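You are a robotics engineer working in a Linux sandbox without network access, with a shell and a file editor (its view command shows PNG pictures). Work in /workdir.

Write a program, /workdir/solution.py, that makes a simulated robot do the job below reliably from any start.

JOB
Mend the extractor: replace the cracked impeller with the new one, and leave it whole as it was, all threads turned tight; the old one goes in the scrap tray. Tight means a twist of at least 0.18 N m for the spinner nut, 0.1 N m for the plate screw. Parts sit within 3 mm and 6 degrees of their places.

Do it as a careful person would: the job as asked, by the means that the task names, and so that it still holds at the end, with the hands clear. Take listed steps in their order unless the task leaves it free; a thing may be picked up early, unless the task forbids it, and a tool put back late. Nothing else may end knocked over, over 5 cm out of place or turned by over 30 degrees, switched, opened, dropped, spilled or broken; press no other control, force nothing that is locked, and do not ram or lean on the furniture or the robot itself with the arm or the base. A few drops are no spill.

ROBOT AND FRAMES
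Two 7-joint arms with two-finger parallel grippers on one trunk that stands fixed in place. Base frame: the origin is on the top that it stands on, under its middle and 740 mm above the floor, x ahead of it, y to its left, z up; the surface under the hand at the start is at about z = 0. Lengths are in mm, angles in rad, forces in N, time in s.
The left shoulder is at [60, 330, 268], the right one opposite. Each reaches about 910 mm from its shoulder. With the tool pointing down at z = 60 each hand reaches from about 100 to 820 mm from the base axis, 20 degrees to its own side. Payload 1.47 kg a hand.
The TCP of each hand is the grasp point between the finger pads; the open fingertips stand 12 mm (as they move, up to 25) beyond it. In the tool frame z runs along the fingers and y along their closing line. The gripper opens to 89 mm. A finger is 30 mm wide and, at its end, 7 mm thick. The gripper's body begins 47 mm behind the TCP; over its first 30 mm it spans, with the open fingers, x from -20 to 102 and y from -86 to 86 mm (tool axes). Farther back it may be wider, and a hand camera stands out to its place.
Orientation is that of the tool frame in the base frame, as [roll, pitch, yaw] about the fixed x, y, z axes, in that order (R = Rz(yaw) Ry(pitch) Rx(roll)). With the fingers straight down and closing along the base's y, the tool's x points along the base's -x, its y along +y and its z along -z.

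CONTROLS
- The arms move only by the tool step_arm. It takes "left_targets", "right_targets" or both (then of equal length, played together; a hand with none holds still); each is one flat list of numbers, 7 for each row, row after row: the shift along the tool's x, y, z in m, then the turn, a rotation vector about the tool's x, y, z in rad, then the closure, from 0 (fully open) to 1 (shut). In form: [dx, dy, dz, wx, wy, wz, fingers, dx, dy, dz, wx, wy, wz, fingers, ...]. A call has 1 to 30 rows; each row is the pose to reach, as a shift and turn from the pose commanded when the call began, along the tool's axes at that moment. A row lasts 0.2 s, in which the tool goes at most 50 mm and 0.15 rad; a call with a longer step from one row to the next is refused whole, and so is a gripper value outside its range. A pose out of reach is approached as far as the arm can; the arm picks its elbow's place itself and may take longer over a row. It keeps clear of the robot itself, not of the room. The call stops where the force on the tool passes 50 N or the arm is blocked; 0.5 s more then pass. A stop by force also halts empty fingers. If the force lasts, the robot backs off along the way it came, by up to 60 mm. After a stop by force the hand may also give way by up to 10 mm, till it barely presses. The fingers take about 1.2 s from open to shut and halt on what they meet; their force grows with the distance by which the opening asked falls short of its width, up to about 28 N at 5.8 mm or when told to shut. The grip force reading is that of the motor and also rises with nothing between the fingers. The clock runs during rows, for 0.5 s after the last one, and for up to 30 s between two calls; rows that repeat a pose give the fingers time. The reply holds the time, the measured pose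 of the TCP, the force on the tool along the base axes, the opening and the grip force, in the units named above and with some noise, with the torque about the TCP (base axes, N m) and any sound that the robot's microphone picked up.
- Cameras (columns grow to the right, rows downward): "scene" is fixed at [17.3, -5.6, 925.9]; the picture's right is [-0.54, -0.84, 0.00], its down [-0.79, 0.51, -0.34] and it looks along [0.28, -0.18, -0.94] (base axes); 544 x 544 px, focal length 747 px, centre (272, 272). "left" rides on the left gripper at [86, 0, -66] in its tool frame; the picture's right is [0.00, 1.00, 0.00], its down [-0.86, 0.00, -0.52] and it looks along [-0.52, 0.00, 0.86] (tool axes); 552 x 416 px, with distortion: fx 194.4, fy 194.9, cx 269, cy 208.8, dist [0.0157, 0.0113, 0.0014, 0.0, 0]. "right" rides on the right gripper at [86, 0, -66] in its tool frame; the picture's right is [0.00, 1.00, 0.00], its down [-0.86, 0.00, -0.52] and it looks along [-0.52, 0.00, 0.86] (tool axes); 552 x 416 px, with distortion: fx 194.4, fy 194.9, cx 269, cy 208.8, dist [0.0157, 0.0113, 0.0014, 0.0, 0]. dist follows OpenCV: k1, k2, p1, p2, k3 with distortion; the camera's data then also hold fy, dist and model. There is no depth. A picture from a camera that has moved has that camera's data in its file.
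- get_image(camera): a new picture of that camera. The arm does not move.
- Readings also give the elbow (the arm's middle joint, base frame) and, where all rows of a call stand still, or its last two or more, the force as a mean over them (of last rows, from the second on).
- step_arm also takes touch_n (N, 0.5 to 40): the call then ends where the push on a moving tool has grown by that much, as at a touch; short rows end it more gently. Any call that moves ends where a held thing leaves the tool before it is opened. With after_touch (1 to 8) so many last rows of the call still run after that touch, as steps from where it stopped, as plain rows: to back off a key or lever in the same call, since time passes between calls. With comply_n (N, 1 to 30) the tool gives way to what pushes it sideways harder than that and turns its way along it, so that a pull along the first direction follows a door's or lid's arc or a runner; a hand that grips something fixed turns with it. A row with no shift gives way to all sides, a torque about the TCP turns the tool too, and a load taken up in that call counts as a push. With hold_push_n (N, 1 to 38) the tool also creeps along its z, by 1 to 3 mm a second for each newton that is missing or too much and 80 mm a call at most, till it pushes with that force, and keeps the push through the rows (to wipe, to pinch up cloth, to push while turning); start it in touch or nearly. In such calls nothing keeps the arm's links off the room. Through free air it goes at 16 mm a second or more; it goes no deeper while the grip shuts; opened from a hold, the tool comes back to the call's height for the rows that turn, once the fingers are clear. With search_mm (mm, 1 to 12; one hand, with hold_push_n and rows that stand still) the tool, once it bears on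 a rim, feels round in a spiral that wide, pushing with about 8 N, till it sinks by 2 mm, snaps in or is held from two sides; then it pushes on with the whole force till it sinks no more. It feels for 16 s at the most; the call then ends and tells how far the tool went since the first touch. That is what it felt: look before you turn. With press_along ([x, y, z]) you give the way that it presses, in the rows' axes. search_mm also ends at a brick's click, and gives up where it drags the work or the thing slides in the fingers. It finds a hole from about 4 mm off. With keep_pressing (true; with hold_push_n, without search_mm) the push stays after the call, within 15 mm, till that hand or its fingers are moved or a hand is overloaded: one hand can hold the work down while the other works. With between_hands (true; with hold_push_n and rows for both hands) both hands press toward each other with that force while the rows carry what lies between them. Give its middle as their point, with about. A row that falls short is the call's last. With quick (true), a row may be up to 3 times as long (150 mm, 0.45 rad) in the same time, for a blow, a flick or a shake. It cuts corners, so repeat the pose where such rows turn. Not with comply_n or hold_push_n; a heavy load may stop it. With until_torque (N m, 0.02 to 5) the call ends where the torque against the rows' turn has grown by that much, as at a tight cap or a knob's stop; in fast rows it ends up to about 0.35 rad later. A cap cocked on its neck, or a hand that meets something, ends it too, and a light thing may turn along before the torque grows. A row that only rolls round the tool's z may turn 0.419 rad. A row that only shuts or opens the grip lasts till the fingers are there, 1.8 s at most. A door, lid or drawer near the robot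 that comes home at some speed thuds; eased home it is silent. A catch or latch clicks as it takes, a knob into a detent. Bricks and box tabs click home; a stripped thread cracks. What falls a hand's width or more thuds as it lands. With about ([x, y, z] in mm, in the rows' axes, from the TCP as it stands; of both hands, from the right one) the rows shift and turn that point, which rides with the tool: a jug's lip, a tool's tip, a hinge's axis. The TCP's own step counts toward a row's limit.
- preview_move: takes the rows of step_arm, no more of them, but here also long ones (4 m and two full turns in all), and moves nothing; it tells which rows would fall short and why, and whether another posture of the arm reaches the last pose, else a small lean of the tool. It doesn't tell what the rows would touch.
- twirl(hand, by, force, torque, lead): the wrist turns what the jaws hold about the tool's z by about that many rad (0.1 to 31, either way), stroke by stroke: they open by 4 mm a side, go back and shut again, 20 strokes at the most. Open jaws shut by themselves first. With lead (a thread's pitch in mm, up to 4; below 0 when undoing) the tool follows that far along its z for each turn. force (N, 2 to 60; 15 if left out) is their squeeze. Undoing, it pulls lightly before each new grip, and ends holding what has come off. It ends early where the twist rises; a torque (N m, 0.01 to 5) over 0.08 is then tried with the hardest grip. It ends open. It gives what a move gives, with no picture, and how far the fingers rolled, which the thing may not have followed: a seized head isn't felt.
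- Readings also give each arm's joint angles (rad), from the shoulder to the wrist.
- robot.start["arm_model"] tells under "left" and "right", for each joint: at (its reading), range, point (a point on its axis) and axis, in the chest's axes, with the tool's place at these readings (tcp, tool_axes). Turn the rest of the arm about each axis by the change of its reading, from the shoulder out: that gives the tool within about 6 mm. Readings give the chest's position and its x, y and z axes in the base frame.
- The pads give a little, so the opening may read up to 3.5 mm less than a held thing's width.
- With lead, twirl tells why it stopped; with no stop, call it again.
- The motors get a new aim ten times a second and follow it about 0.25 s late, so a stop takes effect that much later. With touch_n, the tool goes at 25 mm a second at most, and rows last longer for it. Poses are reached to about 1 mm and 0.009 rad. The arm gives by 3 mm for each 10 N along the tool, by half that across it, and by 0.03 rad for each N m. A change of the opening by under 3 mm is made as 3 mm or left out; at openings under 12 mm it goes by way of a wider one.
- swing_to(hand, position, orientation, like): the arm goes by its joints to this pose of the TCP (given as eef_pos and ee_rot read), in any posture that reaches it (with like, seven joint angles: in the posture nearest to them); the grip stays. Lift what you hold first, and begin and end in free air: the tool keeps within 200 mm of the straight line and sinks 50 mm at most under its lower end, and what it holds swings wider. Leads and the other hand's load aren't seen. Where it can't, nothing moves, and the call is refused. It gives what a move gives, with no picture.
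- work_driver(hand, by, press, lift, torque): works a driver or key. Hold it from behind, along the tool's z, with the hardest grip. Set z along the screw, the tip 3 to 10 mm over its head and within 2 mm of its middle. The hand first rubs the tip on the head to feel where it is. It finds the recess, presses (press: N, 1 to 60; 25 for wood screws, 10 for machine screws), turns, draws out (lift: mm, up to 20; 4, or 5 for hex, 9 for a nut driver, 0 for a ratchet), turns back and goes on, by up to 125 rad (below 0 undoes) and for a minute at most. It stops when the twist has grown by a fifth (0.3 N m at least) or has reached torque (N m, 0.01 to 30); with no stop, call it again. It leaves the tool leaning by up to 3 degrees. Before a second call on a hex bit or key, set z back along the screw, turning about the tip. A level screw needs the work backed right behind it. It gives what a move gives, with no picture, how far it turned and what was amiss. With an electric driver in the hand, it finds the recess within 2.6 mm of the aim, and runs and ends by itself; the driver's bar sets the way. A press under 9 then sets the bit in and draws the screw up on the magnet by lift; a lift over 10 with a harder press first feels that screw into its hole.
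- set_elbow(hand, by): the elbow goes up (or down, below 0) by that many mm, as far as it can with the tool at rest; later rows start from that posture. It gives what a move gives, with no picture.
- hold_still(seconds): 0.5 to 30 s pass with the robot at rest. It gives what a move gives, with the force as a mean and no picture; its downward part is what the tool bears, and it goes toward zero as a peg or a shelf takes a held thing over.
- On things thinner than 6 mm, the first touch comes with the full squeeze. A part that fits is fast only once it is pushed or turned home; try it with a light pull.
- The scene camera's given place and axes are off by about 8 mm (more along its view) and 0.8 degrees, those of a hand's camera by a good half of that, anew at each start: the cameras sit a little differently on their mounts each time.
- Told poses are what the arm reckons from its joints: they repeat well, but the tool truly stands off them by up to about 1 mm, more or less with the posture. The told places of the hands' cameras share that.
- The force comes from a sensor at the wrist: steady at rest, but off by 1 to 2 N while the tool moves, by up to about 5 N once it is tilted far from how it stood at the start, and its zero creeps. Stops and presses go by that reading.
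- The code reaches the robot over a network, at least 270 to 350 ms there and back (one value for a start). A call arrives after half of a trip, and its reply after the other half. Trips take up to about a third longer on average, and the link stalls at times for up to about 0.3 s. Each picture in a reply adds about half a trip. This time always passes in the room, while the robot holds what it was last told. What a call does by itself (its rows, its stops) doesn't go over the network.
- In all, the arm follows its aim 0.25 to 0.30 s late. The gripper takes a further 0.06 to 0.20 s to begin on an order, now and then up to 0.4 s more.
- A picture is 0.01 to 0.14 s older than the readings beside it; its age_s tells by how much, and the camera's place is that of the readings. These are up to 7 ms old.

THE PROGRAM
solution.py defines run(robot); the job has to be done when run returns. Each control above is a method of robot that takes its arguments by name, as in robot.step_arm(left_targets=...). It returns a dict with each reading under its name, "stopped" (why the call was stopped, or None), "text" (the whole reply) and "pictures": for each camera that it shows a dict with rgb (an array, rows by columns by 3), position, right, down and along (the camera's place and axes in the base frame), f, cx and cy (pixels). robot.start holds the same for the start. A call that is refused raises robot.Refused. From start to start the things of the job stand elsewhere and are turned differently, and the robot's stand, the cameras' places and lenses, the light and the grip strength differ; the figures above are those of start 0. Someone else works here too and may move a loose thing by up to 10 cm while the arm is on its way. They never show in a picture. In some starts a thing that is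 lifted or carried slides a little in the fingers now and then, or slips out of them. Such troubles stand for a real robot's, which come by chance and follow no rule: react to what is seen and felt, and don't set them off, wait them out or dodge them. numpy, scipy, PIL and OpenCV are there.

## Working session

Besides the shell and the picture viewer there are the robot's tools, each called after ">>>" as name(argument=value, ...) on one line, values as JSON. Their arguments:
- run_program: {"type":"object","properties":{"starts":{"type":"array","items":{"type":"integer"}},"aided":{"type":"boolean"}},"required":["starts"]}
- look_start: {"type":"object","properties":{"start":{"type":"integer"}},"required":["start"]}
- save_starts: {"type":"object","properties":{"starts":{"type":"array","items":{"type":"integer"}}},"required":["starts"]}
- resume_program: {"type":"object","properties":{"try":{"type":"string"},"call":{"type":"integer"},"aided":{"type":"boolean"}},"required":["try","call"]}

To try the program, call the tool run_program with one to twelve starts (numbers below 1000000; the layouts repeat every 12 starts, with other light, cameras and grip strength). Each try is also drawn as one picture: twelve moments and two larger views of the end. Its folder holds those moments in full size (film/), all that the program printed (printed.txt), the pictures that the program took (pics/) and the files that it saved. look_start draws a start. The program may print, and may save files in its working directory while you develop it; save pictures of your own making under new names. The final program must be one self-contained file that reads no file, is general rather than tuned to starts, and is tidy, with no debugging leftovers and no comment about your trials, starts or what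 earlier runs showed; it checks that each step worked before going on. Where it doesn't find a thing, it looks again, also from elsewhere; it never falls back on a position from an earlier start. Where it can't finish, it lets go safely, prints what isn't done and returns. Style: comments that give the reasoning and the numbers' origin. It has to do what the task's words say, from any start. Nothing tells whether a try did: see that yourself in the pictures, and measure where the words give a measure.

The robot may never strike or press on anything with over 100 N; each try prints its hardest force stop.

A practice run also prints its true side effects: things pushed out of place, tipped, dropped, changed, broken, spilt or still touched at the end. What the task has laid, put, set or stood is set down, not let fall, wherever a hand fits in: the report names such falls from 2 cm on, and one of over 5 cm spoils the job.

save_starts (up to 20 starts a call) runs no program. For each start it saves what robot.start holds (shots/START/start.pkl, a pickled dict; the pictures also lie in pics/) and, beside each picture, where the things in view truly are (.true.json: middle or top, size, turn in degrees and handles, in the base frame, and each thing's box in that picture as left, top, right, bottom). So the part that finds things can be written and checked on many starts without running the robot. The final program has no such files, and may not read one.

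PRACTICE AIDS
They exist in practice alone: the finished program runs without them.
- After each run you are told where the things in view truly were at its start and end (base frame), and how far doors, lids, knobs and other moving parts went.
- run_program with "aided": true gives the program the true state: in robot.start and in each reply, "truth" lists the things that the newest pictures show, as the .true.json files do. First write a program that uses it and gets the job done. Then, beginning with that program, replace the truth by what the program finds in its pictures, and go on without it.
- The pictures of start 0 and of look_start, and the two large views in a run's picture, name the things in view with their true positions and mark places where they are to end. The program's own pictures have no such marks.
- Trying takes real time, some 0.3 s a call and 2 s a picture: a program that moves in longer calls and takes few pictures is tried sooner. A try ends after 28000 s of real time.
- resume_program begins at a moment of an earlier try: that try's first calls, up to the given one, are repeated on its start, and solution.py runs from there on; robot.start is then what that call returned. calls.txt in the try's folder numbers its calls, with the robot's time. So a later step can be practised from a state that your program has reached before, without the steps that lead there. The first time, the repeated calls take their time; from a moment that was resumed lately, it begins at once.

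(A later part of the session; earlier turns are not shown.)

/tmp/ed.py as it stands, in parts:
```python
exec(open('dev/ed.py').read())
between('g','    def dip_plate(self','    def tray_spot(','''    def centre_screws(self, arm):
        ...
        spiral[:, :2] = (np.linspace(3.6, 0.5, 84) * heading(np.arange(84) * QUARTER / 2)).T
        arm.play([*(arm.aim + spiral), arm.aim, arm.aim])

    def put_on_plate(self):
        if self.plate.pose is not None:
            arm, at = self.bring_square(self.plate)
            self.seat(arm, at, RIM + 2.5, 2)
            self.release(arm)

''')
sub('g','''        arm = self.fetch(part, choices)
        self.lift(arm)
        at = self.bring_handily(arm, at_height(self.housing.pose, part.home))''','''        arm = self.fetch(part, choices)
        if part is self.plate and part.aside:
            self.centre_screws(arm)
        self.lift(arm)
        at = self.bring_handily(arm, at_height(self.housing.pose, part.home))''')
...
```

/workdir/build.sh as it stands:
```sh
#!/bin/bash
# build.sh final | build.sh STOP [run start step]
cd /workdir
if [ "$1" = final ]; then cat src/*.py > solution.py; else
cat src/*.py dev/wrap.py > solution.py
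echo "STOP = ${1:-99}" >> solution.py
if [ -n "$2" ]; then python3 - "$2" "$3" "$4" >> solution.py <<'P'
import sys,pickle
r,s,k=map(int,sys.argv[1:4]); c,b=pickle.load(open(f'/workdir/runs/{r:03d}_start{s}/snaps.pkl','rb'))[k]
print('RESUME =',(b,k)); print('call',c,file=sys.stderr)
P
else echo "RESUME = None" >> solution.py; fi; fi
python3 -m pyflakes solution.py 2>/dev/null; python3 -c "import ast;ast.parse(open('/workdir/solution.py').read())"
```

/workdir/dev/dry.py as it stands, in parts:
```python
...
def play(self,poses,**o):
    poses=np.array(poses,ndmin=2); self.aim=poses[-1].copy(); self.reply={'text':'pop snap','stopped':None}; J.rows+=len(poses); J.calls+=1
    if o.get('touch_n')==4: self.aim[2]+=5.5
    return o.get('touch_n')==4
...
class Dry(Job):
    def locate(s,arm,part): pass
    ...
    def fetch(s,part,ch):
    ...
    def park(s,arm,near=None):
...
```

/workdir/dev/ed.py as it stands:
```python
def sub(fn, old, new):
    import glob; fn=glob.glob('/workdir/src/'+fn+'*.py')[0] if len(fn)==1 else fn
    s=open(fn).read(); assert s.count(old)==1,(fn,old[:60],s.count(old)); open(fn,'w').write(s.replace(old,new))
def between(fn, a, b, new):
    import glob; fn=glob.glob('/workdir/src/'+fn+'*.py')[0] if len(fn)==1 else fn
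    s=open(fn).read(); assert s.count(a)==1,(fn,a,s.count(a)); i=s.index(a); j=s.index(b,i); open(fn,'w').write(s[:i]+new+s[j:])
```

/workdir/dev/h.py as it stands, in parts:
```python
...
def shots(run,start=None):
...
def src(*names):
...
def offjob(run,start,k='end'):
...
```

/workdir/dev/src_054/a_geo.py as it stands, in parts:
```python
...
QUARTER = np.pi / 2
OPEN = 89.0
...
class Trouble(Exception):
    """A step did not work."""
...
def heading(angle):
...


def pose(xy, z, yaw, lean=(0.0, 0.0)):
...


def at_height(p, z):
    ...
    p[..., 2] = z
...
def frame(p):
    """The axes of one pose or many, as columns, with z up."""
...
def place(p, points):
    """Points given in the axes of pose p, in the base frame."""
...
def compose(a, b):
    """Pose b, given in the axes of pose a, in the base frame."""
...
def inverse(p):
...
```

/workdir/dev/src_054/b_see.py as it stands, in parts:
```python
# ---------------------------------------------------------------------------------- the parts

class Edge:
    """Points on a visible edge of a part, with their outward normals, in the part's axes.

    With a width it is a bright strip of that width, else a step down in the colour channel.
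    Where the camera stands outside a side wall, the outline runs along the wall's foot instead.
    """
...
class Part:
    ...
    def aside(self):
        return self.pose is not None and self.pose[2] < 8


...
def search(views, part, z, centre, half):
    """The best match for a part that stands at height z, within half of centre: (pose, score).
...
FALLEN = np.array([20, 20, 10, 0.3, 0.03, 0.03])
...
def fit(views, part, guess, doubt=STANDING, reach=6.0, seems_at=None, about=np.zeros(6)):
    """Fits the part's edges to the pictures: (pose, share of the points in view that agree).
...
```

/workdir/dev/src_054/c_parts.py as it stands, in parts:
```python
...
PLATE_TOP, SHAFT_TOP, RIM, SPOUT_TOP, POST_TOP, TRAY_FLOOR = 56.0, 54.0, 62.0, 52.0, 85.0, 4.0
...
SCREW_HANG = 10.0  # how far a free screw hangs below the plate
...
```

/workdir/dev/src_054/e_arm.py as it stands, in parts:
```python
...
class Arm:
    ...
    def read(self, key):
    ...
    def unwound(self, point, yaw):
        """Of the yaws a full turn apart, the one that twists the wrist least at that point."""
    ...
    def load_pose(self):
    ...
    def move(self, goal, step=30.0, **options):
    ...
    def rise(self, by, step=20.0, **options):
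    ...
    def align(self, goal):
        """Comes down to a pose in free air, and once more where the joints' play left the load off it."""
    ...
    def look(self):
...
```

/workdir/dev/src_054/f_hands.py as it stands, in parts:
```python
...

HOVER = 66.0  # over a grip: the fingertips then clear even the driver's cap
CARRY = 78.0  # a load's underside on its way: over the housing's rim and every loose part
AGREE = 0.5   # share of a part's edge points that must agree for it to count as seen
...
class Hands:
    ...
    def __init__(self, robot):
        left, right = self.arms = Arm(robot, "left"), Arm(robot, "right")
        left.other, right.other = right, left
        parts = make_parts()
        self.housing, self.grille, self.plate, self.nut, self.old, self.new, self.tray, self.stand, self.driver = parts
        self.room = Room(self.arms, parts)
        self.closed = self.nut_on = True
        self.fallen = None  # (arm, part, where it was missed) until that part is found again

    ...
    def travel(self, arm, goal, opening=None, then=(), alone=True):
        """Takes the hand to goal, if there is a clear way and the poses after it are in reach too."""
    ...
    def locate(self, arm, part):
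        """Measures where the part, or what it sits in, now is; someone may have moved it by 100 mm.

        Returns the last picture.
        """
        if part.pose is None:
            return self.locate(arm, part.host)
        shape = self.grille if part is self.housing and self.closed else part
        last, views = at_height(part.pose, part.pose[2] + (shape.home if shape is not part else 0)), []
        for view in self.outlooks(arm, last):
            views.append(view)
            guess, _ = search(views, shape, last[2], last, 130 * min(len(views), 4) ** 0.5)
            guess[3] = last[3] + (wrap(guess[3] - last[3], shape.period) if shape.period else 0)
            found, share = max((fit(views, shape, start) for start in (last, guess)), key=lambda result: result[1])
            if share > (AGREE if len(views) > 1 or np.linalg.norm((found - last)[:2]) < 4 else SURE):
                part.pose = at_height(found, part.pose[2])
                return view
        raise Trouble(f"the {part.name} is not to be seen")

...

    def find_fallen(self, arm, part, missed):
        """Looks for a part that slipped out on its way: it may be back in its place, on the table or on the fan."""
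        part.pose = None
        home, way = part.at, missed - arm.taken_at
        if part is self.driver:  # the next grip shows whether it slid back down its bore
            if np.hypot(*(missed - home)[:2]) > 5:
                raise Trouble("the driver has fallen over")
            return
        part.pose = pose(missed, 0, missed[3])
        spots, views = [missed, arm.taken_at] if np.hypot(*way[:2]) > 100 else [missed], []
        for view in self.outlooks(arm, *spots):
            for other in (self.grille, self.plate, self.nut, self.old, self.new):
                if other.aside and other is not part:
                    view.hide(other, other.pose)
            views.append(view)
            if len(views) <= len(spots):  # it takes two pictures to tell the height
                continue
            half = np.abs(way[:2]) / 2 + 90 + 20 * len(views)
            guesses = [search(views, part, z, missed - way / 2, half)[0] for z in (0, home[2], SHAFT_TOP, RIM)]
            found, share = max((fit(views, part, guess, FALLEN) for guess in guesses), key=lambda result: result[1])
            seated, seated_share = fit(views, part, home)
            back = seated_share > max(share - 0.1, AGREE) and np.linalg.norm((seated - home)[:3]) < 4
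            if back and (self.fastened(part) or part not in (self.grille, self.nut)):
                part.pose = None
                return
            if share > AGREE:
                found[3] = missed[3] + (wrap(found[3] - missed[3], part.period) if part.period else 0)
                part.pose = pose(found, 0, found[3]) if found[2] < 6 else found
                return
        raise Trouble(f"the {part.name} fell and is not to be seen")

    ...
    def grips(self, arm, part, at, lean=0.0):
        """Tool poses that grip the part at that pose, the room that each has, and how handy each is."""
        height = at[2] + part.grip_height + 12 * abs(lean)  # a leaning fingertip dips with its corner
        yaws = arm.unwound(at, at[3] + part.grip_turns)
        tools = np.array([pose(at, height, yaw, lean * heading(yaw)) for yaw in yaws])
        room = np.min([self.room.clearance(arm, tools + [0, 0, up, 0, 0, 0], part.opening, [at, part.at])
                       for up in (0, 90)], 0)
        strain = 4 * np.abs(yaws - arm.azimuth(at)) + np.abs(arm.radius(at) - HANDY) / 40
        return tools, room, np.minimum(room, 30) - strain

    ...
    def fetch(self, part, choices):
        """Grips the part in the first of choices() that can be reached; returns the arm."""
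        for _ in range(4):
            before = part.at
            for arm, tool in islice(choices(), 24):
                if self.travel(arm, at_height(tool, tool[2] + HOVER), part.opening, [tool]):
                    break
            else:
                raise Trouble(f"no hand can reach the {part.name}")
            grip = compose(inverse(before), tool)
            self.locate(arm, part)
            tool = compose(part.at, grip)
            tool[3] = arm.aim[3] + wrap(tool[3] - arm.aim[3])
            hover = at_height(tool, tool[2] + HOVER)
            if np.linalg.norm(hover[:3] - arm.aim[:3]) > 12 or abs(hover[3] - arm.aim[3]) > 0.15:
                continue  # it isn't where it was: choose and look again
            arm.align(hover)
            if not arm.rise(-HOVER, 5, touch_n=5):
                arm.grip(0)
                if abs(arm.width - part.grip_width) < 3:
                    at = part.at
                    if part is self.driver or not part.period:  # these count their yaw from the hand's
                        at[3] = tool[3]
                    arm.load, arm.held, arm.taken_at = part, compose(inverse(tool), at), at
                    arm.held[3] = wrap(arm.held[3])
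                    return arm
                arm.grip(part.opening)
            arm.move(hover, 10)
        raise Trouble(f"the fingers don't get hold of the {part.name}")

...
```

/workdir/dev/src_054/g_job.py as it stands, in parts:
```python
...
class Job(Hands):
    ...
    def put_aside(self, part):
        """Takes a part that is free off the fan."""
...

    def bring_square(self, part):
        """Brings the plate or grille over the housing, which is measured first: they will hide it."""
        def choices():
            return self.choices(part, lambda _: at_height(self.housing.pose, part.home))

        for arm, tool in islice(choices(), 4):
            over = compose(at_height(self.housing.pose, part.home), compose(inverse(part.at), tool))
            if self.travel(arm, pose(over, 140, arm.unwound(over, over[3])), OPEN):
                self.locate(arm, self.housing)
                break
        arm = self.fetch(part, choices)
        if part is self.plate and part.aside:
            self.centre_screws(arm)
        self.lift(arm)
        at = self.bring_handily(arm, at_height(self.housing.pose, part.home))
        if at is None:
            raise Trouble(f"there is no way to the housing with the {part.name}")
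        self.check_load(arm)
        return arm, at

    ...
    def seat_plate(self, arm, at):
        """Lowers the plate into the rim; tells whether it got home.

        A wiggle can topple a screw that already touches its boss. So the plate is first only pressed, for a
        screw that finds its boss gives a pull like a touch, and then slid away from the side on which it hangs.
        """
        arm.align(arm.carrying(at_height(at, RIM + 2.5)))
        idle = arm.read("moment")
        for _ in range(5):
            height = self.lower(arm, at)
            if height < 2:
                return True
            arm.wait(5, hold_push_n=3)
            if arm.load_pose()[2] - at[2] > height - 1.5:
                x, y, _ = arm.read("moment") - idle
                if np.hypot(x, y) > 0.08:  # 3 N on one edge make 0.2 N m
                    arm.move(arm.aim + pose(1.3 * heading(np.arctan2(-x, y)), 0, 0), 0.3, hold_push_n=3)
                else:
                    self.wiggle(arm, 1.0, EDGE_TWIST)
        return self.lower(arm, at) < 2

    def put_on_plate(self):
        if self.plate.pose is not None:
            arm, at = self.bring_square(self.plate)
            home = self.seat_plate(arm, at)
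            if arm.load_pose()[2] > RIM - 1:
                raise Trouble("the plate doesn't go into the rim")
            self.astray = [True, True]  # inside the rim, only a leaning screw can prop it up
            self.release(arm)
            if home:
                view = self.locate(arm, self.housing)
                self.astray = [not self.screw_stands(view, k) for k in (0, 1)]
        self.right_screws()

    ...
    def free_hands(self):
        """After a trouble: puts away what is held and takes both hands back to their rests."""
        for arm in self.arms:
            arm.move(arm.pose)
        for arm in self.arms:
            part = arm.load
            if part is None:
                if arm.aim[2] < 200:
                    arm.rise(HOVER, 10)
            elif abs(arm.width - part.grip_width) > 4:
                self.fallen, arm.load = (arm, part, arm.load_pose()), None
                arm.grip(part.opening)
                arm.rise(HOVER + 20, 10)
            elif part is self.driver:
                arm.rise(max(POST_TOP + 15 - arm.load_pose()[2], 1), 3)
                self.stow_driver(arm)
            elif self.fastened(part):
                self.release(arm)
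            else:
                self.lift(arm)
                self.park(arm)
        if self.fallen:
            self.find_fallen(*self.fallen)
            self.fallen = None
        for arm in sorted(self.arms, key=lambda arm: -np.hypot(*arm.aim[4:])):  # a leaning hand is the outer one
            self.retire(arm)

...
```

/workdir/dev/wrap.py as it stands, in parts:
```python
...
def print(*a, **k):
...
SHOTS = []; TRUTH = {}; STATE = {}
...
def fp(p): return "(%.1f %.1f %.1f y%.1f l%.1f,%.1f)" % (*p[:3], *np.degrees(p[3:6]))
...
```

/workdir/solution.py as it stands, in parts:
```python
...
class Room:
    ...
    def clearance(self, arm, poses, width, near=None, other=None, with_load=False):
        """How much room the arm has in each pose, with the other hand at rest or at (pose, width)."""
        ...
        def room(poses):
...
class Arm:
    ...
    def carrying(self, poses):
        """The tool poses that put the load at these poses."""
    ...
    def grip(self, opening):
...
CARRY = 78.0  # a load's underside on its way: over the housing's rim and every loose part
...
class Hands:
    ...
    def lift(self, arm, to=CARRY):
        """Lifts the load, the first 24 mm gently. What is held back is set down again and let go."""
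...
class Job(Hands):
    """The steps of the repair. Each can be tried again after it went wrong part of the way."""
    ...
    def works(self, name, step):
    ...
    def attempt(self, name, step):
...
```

```bash
cd /workdir; cat > dev/p80.py <<'E'
exec(open('dev/ed.py').read())
# ---- fallen parts
sub('f','''        self.fallen = None  # (arm, part, where it was missed) until that part is found again''',
'''        self.fallen = None  # (arm, part, where it was missed, where it was gripped) until it is found again''')
sub('f','''            return self.locate(arm, part.host)
        shape =''','''            return self.locate(arm, part.host)
        if not part.aside:  # it fell, and lies on something at any slant
            view = self.look(arm)
            found, share = fit([view], part, part.pose, FALLEN)
            if share > AGREE and np.linalg.norm((found - part.pose)[:3]) < 8:
                part.pose = found
            else:
                self.find_fallen(arm, part, part.pose, part.pose)
            return view
        shape =''')
sub('f','''    def find_fallen(self, arm, part, missed):
        """Looks for a part that slipped out on its way: it may be back in its place, on the table or on the fan."""
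        part.pose = None
        home, way = part.at, missed - arm.taken_at''','''    def fit_fallen(self, views, part, centre, half):
        """The best fit for a part that lies on the table, on the fan, or aslant from the one to the other."""
        guesses = []
        for z in (0, part.home, RIM / 2, SHAFT_TOP, RIM):
            guess, _ = search(views, part, z, centre, half)
            away = heading(np.arctan2(*(guess - self.housing.pose)[1::-1]))
            guesses += [pose(guess, z, guess[3], lean * away) for lean in ((0, 0.2, 0.4) if z else (0,))]
        found, _ = max((fit(views, part, guess, FALLEN) for guess in guesses), key=lambda result: result[1])
        return fit(views, part, found, FALLEN)

    def find_fallen(self, arm, part, missed, taken_at):
        """Looks for a part that slipped out on its way, from several sides if need be; it may be back in its place."""
        part.pose = None
        home, way = part.at, missed - taken_at''')
sub('f','''[missed, arm.taken_at] if np.hypot''','''[missed, taken_at] if np.hypot''')
sub('f','''            half = np.abs(way[:2]) / 2 + 90 + 20 * len(views)
            guesses = [search(views, part, z, missed - way / 2, half)[0] for z in (0, home[2], SHAFT_TOP, RIM)]
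            found, share = max((fit(views, part, guess, FALLEN) for guess in guesses), key=lambda result: result[1])
''','''            found, share = self.fit_fallen(views, part, missed - way / 2, np.abs(way[:2]) / 2 + 90 + 20 * len(views))
''')
sub('f','''if found[2] < 6 else found''','''if found[2] < LOW else found''')
sub('b','''        return self.pose is not None and self.pose[2] < 8
''','''        return self.pose is not None and self.pose[2] < LOW

    def hover(self, tool):
        """A tool pose that grips it, drawn back along its axis."""
        return tool + np.r_[HOVER * frame(self.at)[:, 2], 0, 0, 0]
''')
sub('b','''# ---------------------------------------------------------------------------------- the parts

''','''# ---------------------------------------------------------------------------------- the parts

HOVER = 66.0  # over a grip: the fingertips then clear even the driver's cap
LOW = 6.0     # a part that seems lower than this lies flat on the table or in the tray


''')
sub('f','''HOVER = 66.0  # over a grip: the fingertips then clear even the driver's cap
''','')
sub('f','''        height = at[2] + part.grip_height + 12 * abs(lean)  # a leaning fingertip dips with its corner
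        yaws = arm.unwound(at, at[3] + part.grip_turns)
        tools = np.array([pose(at, height, yaw, lean * heading(yaw)) for yaw in yaws])
''','''        height = part.grip_height + 12 * abs(lean)  # a leaning fingertip dips with its corner
        yaws = arm.unwound(at, at[3] + part.grip_turns)
        tools = np.array([compose(at, pose((0, 0), height, turn, lean * heading(turn))) for turn in yaws - at[3]])
''')
sub('f','''                if self.travel(arm, at_height(tool, tool[2] + HOVER), part.opening, [tool]):''',
'''                if self.travel(arm, part.hover(tool), part.opening, [tool]):''')
sub('f','''            hover = at_height(tool, tool[2] + HOVER)
''','''            hover = part.hover(tool)
''')
sub('f','''            if not arm.rise(-HOVER, 5, touch_n=5):''','''            if not arm.move(arm.aim + tool - hover, 5, touch_n=3.5):''')
sub('g','''(arm, part, arm.load_pose()), None''','''(arm, part, arm.load_pose(), arm.taken_at), None''')
# ---- the plate's aim
between('g','''    def bring_square(self, part):''','''        arm = self.fetch(part, choices)
        if part is self.plate and part.aside:''','''    def gauge_housing(self, part, choices):
        """Measures the housing from where the hand will hold the part in it.

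        The load is later measured from the same place, so the errors of the camera and the arm cancel.
        """
        for _ in range(3):
            for arm, tool in islice(choices(), 24):
                over = compose(at_height(self.housing.pose, part.home + 10), compose(inverse(part.at), tool))
                over[3] = arm.unwound(over, over[3])
                if self.travel(arm, part.hover(over), OPEN, [over]):
                    break
            else:
                raise Trouble(f"no hand can take the {part.name} to the housing")
            self.locate(arm, self.housing)
            if np.hypot(*(self.housing.pose - arm.aim)[:2]) < 12:
                arm.align(over)
                self.locate(arm, self.housing)
                return arm.rise(HOVER, 15)
        raise Trouble("the housing doesn't stay in one place")

    def bring_square(self, part):
        """Brings the plate or grille over the housing, which is measured first: they will hide it."""
        def choices():
            return self.choices(part, lambda _: at_height(self.housing.pose, part.home))

        self.put_aside(part)
        self.gauge_housing(part, choices)
''')
sub('g','''        if part is self.plate and part.aside:''','''        if part is self.plate:''')
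sub('g','''        arm.play([*(arm.aim + spiral), arm.aim, arm.aim])
''','''        arm.play([*(arm.aim + spiral), arm.aim, arm.aim])
        # The joints' play shifts the hand by up to 1 mm as it starts to rise; that is undone before the heads hang.
        middle = arm.pose
        arm.rise(SCREW_HANG / 2, 2)
        arm.move(at_height(arm.aim + middle - arm.pose, arm.aim[2] + 2))

    def feel_for_bosses(self, arm):
        """Circles slowly down through the height at which the screws' tips meet their bosses.

        A screw that lands on the edge of the mouth leans over it, and the plate then drags it that way only.
        """
        helix = np.zeros((64, 6))
        helix[:, :2], helix[:, 2] = 1.4 * heading(np.arange(64) * QUARTER / 2).T, np.linspace(-3.2, -6.7, 64)
        arm.play([*(arm.aim + helix), at_height(arm.aim, arm.aim[2] + helix[-1, 2])])
''')
sub('g','''        idle = arm.read("moment")
        for _ in range(5):''','''        idle = arm.read("moment")
        self.feel_for_bosses(arm)
        for _ in range(5):''')
sub('g','''        if self.plate.pose is not None:
            arm, at = self.bring_square(self.plate)''','''        if self.plate.pose is not None:
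            self.astray = [True, True]
            arm, at = self.bring_square(self.plate)''')
sub('g','''            if arm.load_pose()[2] > RIM - 1:
                raise Trouble("the plate doesn't go into the rim")
            self.astray = [True, True]  # inside the rim, only a leaning screw can prop it up
''','''            if arm.load_pose()[2] > RIM - 1:  # inside the rim, only a leaning screw can prop it up
                raise Trouble("the plate doesn't go into the rim")
''')
E
python3 dev/p80.py && cat dev/dry.py | head -70; grep -n "aside" src/*.py | grep -v -E "aside=|aside\)|, aside|for aside" | cut -c1-170
```

```text
# planning dry run: the robot is replaced by perfect instant motion
import sys; sys.path.insert(0,'/workdir/dev')
MAIN=__name__=='__main__'
import h; from h import *; src(*'abcdefg'); globals().update(vars(h))
LOG=[]
Arm.unflip=lambda s:None; Job.screw_stands=lambda *a:True; Job.seat_plate=lambda s,arm,at:s.lower(arm,at)==0
def play(self,poses,**o):
    poses=np.array(poses,ndmin=2); self.aim=poses[-1].copy(); self.reply={'text':'pop snap','stopped':None}; J.rows+=len(poses); J.calls+=1
    if o.get('touch_n')==4: self.aim[2]+=5.5
    return o.get('touch_n')==4
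Arm.play=play; Arm.pose=property(lambda s:s.aim.copy()); Arm.push=0.0
def width(s):
    if s.opening: return s.opening
    return s.load.grip_width if s.load else getattr(J,'want',0)
Arm.width=property(width); Arm.twist=0.0; Arm.tare=lambda s:None
Arm.reaches=lambda s,way: bool(arm_balls(s,polyline([s.aim,*way]),30)[2].min()>-3)
class Dry(Job):
    def locate(s,arm,part): pass
    def check_load(s,arm,exact=True): pass
    def gauge_driver(s,arm,mark,at,beside): return at
    def lower(s,arm,at,force=3,step=4): arm.aim[2]+=at[2]-arm.load_pose()[2]; return 0
    def fetch(s,part,ch):
        s.want=part.grip_width; arm=super().fetch(part,ch); l=np.hypot(*arm.aim[4:])
        LOG.append('%s:%s%s'%(part.name[:3],arm.name[0],'(%.2f)'%l if l>0.02 else '')); return arm
    def park(s,arm,near=None):
        p=arm.load; super().park(arm,near); LOG.append('@%d,%d'%tuple(p.pose[:2]))
    def turn_screw(s,arm,k,undo):
        a,b=s.begin_strokes(arm,place(s.housing.pose,(*SCREWS[k],0)),(SCREW_IN,CARRY),undo); LOG.append('q%d'%round(abs(a-b)/QUARTER))
        arm.roll(b,0.4); s.turns[k]=7*undo; s.tight[k]=not undo; return True
    def nut_holds(s,arm): return s.nut.seat[2]<49.9 or s.step>7
    def tighten(s,arm,end,*a): arm.roll(end,0.4); return s.nut.seat[2]<42.5
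    def slide_fan(s,way): LOG.append('slide%d,%d'%tuple(way[-1][:2])); super().slide_fan(way)
def dry(run,start,change=None):
    global J
    real=h.Job; h.Job=Dry; Arm.pose=P0; J=job=offjob(run,start,1); h.Job=real; Arm.pose=property(lambda s:s.aim.copy())
    job.rows=job.calls=0; LOG.clear(); t0=time.process_time()
    job.tight=[True,True]; job.turns=[0,0]; job.slid=np.zeros(6); job.nut_on=True
    if change and not change(job): return None
    ok=True
    for k,(name,step) in enumerate(job.steps()):
        if k==0: continue
        job.step=k+1
        if not job.attempt(name,step): ok=False; break
        if k==6: job.new.seat[2]=12
    print(start,start%12,'ok' if ok else 'FAIL','cpu %.0f'%(time.process_time()-t0),' '.join(LOG),flush=True); return job
P0=property(lambda s: pose((300,0),300,0))
if MAIN:
    for s in map(int,sys.argv[2:]): dry(int(sys.argv[1]),s)
src/b_see.py:66:    def aside(self):
src/f_hands.py:72:        if not part.aside:  # it fell, and lies on something at any slant
src/f_hands.py:117:                if other.aside and other is not part:
src/f_hands.py:218:            if not part.aside:
src/f_hands.py:221:            self.release(arm, 0 if part.aside else None)
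src/g_job.py:203:            return self.put_aside(self.grille)
src/g_job.py:231:    def put_aside(self, part):
src/g_job.py:233:        if not part.aside:
src/g_job.py:283:        self.put_aside(part)
src/g_job.py:405:        aside = 18 * np.sign(np.sin(self.housing.pose[3] - start) + 1e-9)  # the shaft mustn't hide the screw
src/g_job.py:514:            return self.put_aside(nut)
src/g_job.py:585:            self.put_aside(self.plate)
src/g_job.py:723:            arm = self.fetch(part, lambda: self.choices(part, leans=(0.0, 0.2, 0.4) if part.aside else (0.0, 0.2)))
```

```bash
cd /workdir; cat > dev/e105.py <<'E'
import h; from h import *
h.src(*'abcdefg'); from h import *
TN = {"grille": "fan grille", "plate": "inlet plate", "nut": "spinner nut", "old": "cracked impeller","new": "new impeller"}
def case(run,st,name,ks,missed):
    S=shots(run,st); job=offjob(run,st,3 if run!=49 else 1); part=getattr(job,name)
    t=next(t for k in ks for t in S[k]['truth'] if t['name']==TN[name] and 'centre' in t)
    for n in range(2,len(ks)+1) if len(ks)>1 else [1]:
        V=[view(S[k],S[k]['mount']) for k in ks[:n]]; t0=time.process_time()
        p,s=job.fit_fallen(V,part,pose(missed,0,0),np.array([140,140]))
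        print(run,st,name,n,'views: share %.2f'%s,'mid',place(p,(0,0,part.height/2)),'tilt %.1f'%np.degrees(np.hypot(*p[4:])),'| true',t['centre'],t['tilt'],'cpu %.1f'%(time.process_time()-t0))
    return job,part,p,S
if __name__=='__main__':
    job,part,p,S=case(54,202,'plate',[35,36,37],(180,-70))
    for k in (38,39):
        if k<len(S):
            q,s=fit([view(S[k],S[k]['mount'])],part,p,FALLEN); print('  refit',k,S[k]['who'][-3:],'%.2f'%s,q-p,[(t['centre'],t['tilt']) for t in S[k]['truth'] if t['name']=='inlet plate'])
    part.pose=p
    for a in job.arms: a.aim=a.rest.copy()
    print([(a.name,t.round(2)) for a,t in islice(job.choices(part),3)])
    job,part,p,S=case(46,142,'plate',[779,780,781],(190,-50)); part.pose=p
    print([(a.name,t.round(2)) for a,t in islice(job.choices(part),3)])
    case(49,170,'grille',[15,16,17],(176,-99)); case(54,197,'nut',[44,45,46],(271,-542)); case(54,203,'nut',[33,34,35],(250,-150)); case(42,96,'old',[35],(230,-240))
E
cd dev && sed -i 's#^from h#from h#' e105.py && cd .. && PYTHONPATH=dev python3 dev/e105.py 2>&1 | cut -c1-230
```

```text
Traceback (most recent call last):
  File "/workdir/dev/e105.py", line 1, in <module>
    import h; from h import *
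    ^^^^^^^^
  File "/workdir/dev/h.py", line 2, in <module>
    import numpy as np, cv2
ModuleNotFoundError: No module named 'cv2'
```

```bash
cd /workdir; (python3 dev/dry.py 54 192 193 194 195 196 197 > /tmp/d1.txt 2>&1 &  python3 dev/dry.py 54 198 199 200 201 202 203 > /tmp/d2.txt 2>&1; wait); cat /tmp/d1.txt /tmp/d2.txt | cut -c1-260
```

```text
192 0 ok cpu 4 gri:l @320,160 dri:r q3 q3 pla:l @420,340 nut:r @340,-60 old:l(0.12) new:l nut:l pla:l dri:r q3 q3 gri:l
While undoing the plate screws: no hand can reach the driver.
193 1 ok cpu 9 gri:r @300,240 dri:r(0.15) q3 q3 pla:r(0.12) @520,-440 nut:l @280,-220 old:r(0.12) new:r(0.12) nut:l pla:r(0.12) dri:r(0.15) q3 q3 gri:l
While undoing the plate screws: no hand can reach the driver.
194 2 ok cpu 6 gri:r @240,260 dri:r(0.30) q3 q3 pla:r @500,-380 nut:r @300,0 old:r new:r nut:r pla:r dri:r(0.30) q3 q3 gri:r
195 3 ok cpu 5 gri:r @400,80 dri:r(0.30) q2 q3 pla:l @300,300 nut:l @320,-220 old:r(0.12) new:l nut:l pla:l dri:r(0.30) q2 q3 gri:r
196 4 ok cpu 5 gri:r @300,160 dri:l q3 q3 pla:l @200,540 nut:r @340,-220 old:r(0.12) new:r(0.22) nut:r pla:l dri:l q3 q3 gri:l
197 5 ok cpu 4 gri:l @300,180 dri:r q3 q3 pla:r @400,-520 nut:r @260,-560 old:l new:r nut:r pla:r dri:r q3 q3 gri:r
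198 6 ok cpu 5 gri:r @360,200 dri:r(0.15) q3 q3 pla:r @360,-500 nut:r @180,120 old:l new:r nut:r pla:r dri:r(0.15) q3 q3 gri:r
199 7 ok cpu 8 slide100,-40 gri:l(0.20) gri:l @280,440 dri:l q3 q3 pla:l @480,420 nut:l @200,-220 old:r new:r nut:l pla:l dri:l q3 q3 gri:l slide-100,40 gri:l(0.20)
200 8 ok cpu 5 gri:r @140,140 dri:r q3 q3 pla:r @400,-520 nut:r @300,-260 old:r(0.12) new:l nut:r pla:r dri:r q3 q3 gri:r
201 9 ok cpu 4 gri:l @400,480 dri:l q3 q3 pla:l @180,600 nut:l @300,220 old:l new:l(0.22) nut:l pla:l dri:l q3 q3 gri:l
202 10 ok cpu 7 slide80,0 gri:r(0.20) gri:l @300,80 dri:r(0.30) q2 q3 pla:l @300,300 nut:l @440,80 old:l new:l nut:l pla:l dri:r(0.30) q2 q3 gri:l slide-80,0 gri:r(0.20)
203 11 ok cpu 4 gri:r @220,180 dri:r(0.15) q2 q3 pla:l @380,340 nut:l @300,-20 old:r(0.12) new:l nut:l pla:l dri:r(0.15) q2 q3 gri:r
```

```bash
cd /workdir; python3 dev/e105.py 2>&1 | cut -c1-230
```

```text
54 202 plate 2 views: share 0.99 mid [179.53 -44.28  61.97] tilt 15.0 | true [180.0, -45.0, 62.0] 15 cpu 1.1
54 202 plate 3 views: share 0.98 mid [179.56 -44.04  61.95] tilt 15.4 | true [180.0, -45.0, 62.0] 15 cpu 1.4
  refit 38 ['locate', 'outlooks', 'look'] 0.99 [-1.15 -1.2   0.22 -0.    0.01 -0.  ] [([180.0, -45.0, 62.0], 15)]
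  refit 39 ['locate', 'outlooks', 'look'] 0.46 [-11.53  -2.37   0.55   0.16  -0.    -0.  ] [([168.0, -16.0, 53.0], 16)]
[('right', array([179.33, -40.59,  74.48,   0.66,  -0.02,   0.27])), ('left', array([179.33, -40.59,  74.48,  -0.91,  -0.02,   0.27])), ('left', array([179.33, -40.59,  74.48,  -2.48,  -0.02,   0.27]))]
46 142 plate 2 views: share 1.00 mid [175.81  -4.8   43.56] tilt 20.7 | true [175.0, -5.0, 43.0] 21 cpu 1.2
46 142 plate 3 views: share 1.00 mid [175.81  -4.74  43.35] tilt 20.8 | true [175.0, -5.0, 43.0] 21 cpu 1.6
[('left', array([175.41,  -0.13,  55.5 ,  -1.26,  -0.03,   0.36])), ('right', array([175.41,  -0.13,  55.5 ,   1.88,  -0.03,   0.36])), ('right', array([175.41,  -0.13,  55.5 ,  -1.26,  -0.03,   0.36]))]
49 170 grille 2 views: share 0.94 mid [175.72 -97.9   74.71] tilt 0.8 | true [176.0, -99.0, 75.0] 0 cpu 2.3
49 170 grille 3 views: share 0.93 mid [175.8  -97.85  74.68] tilt 0.6 | true [176.0, -99.0, 75.0] 0 cpu 3.1
54 197 nut 2 views: share 0.81 mid [ 265.88 -557.12    2.51] tilt 1.0 | true [271.0, -558.0, 10.0] 0 cpu 0.9
54 197 nut 3 views: share 0.88 mid [ 268.92 -557.17    8.99] tilt 0.8 | true [271.0, -558.0, 10.0] 0 cpu 1.2
54 203 nut 2 views: share 0.85 mid [ 252.38 -124.22   12.36] tilt 12.1 | true [258.0, -124.0, 16.0] 180 cpu 1.0
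54 203 nut 3 views: share 0.72 mid [ 255.9  -125.01   19.56] tilt 20.7 | true [258.0, -124.0, 16.0] 180 cpu 1.4
42 96 old 1 views: share 0.69 mid [ 224.27 -200.75   72.  ] tilt 2.6 | true [225.0, -200.0, 71.0] 4 cpu 0.3
```

```bash
cd /workdir; cat > dev/p81.py <<'E'
exec(open('dev/ed.py').read())
sub('f','''            guesses += [pose(guess, z, guess[3], lean * away) for lean in ((0, 0.2, 0.4) if z else (0,))]
''','''            leans = (0, 0.2, 0.4) if z and part.play[4] else (0,)  # one edge on the rim tips the plate by 0.4 at most
            guesses += [pose(guess, z, guess[3], lean * away) for lean in leans]
''')
sub('f','''                part.pose = found
            else:''','''                part.lie_at(found)
            else:''')
sub('f','''                part.pose = pose(found, 0, found[3]) if found[2] < LOW else found
                return
''','''                return part.lie_at(found)
''')
sub('b','''    def hover(self, tool):''','''    def lie_at(self, found):
        self.pose = pose(found, 0, found[3]) if found[2] < LOW else found

    def hover(self, tool):''')
E
python3 dev/p81.py; cat > dev/x_seat6.py <<'E'

def XT(job, arm, tag):
    arm.look(); tr = list(STATE["last"]["truth"])
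    if sum(t["name"] == "plate screw" for t in tr) < 2: tr += arm.robot.get_image(camera=arm.other.name)["truth"] + arm.robot.get_image(camera="scene")["truth"]
    H = job.housing.pose
    sc = sorted({tuple(int(v) for v in ((np.r_[t["centre"]] - H[:3]) @ frame(H)).round()) + (t["tilt"],) for t in tr if t["name"] == "plate screw" and "centre" in t}, reverse=True)
    pl = [(t["centre"][2] - 7, t["tilt"]) for t in tr if t["name"] == "inlet plate" and "centre" in t][:1]
    print("X [%d] %-8s" % (len(SHOTS) - 1, tag), sc, pl); return max([s[3] for s in sc] + [99 * (s[2] < 55) for s in sc] + [0])
_feel, _seatp, _funnel = Job.feel_for_bosses, Job.seat_plate, Job.funnel_screw
Job.feel_for_bosses = lambda self, arm: _feel(self, arm) if STATE["helix"] else None
def seatp_(self, arm, at):
    home = _seatp(self, arm, at); XT(self, arm, "SEATED helix=%d home=%d" % (STATE["helix"], home)); return home
Job.seat_plate = seatp_
def funnel_(self, arm, k, yaw, radial):
    top = _funnel(self, arm, k, yaw, radial); XT(self, arm, "%s %d felt %.1f" % ("TR"[radial], k, top)); return top
Job.funnel_screw = funnel_
def told(job, part, tag):
    tr = sum((job.arms[0].robot.get_image(camera=c)["truth"] for c in ("left", "right", "scene")), [])
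    print("X", tag, part.name, "believed", None if part.pose is None else fp(part.pose), "true", [(t["centre"], t["foot_top_z"], t["tilt"]) for t in tr if t["name"] == TN[part.name] and "centre" in t][:1])
def xdrop(job, part, rng, far):
    arm = job.fetch(part, lambda: job.choices(part, lambda _: at_height(job.housing.pose, part.home)))
    job.lift(arm)
    for _ in range(12):
        r, a = rng.uniform(30, far), rng.uniform(0, 6.28); at = pose(job.housing.pose[:2] + r * heading(a), CARRY, arm.load_yaw)
        if job.room.clearance(arm, arm.carrying(at), 60, with_load=True)[0] > 12 and job.travel(arm, arm.carrying(at)): break
    else: return job.park(arm)
    print("X drop", part.name, "r %.0f" % r); arm.taken_at = job.housing.pose if part is job.plate else arm.taken_at
    arm.grip(part.opening); job.works("x free", job.free_hands); told(job, part, "found")
    ok = job.attempt("x aside", lambda: job.put_aside(part)); told(job, part, "RECOVERED" if ok else "LOST")
def xplate(job):
    rng = np.random.default_rng(int(abs(job.housing.pose).sum() * 1000)); first = int(rng.integers(2))
    for k in range(6):
        print("X trial", k); STATE["helix"] = (k + first) % 2
        if not job.attempt("x on", job.put_on_plate): break
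        if k == 5: break
        if not job.attempt("x off", lambda: job.put_aside(job.plate)): break
    for part, far in ((job.grille, 150), (job.plate, 150), (job.new, 120)):
        job.works("x drop", lambda: xdrop(job, part, rng, far)) or job.works("x free", job.free_hands)
_steps = Job.steps
Job.steps = lambda self: _steps(self)[:4] + [("xseat", lambda: xplate(self))]
_attempt = Job.attempt
def attempt_(self, name, step):
    if name == "xseat": return self.works(name, step)
    if not name.startswith("x "): return _attempt(self, name, step)
    for _ in range(2):
        if self.works(name, step): return True
        self.works("x free", self.free_hands)
    return False
Job.attempt = attempt_
E
python3 dev/e105.py 2>&1 | grep -E "nut|Error" | cut -c1-200; python3 dev/dry.py 54 192 | cut -c1-200; ./build.sh 99; cat dev/x_seat6.py >> solution.py; python3 -c "import ast;ast.parse(open('solution.py').read())"; cp -r src dev/src_056
```

```text
54 197 nut 2 views: share 0.81 mid [ 265.88 -557.12    2.51] tilt 1.0 | true [271.0, -558.0, 10.0] 0 cpu 0.5
54 197 nut 3 views: share 0.88 mid [ 268.92 -557.17    8.99] tilt 0.8 | true [271.0, -558.0, 10.0] 0 cpu 0.7
54 203 nut 2 views: share 0.81 mid [ 249.47 -124.16    6.11] tilt 1.9 | true [258.0, -124.0, 16.0] 180 cpu 0.6
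54 203 nut 3 views: share 0.59 mid [ 257.09 -125.39   28.62] tilt 3.0 | true [258.0, -124.0, 16.0] 180 cpu 0.8
192 0 ok cpu 4 gri:l @320,160 dri:r q3 q3 pla:l @420,340 nut:r @340,-60 old:l(0.12) new:l nut:l pla:l dri:r q3 q3 gri:l
```

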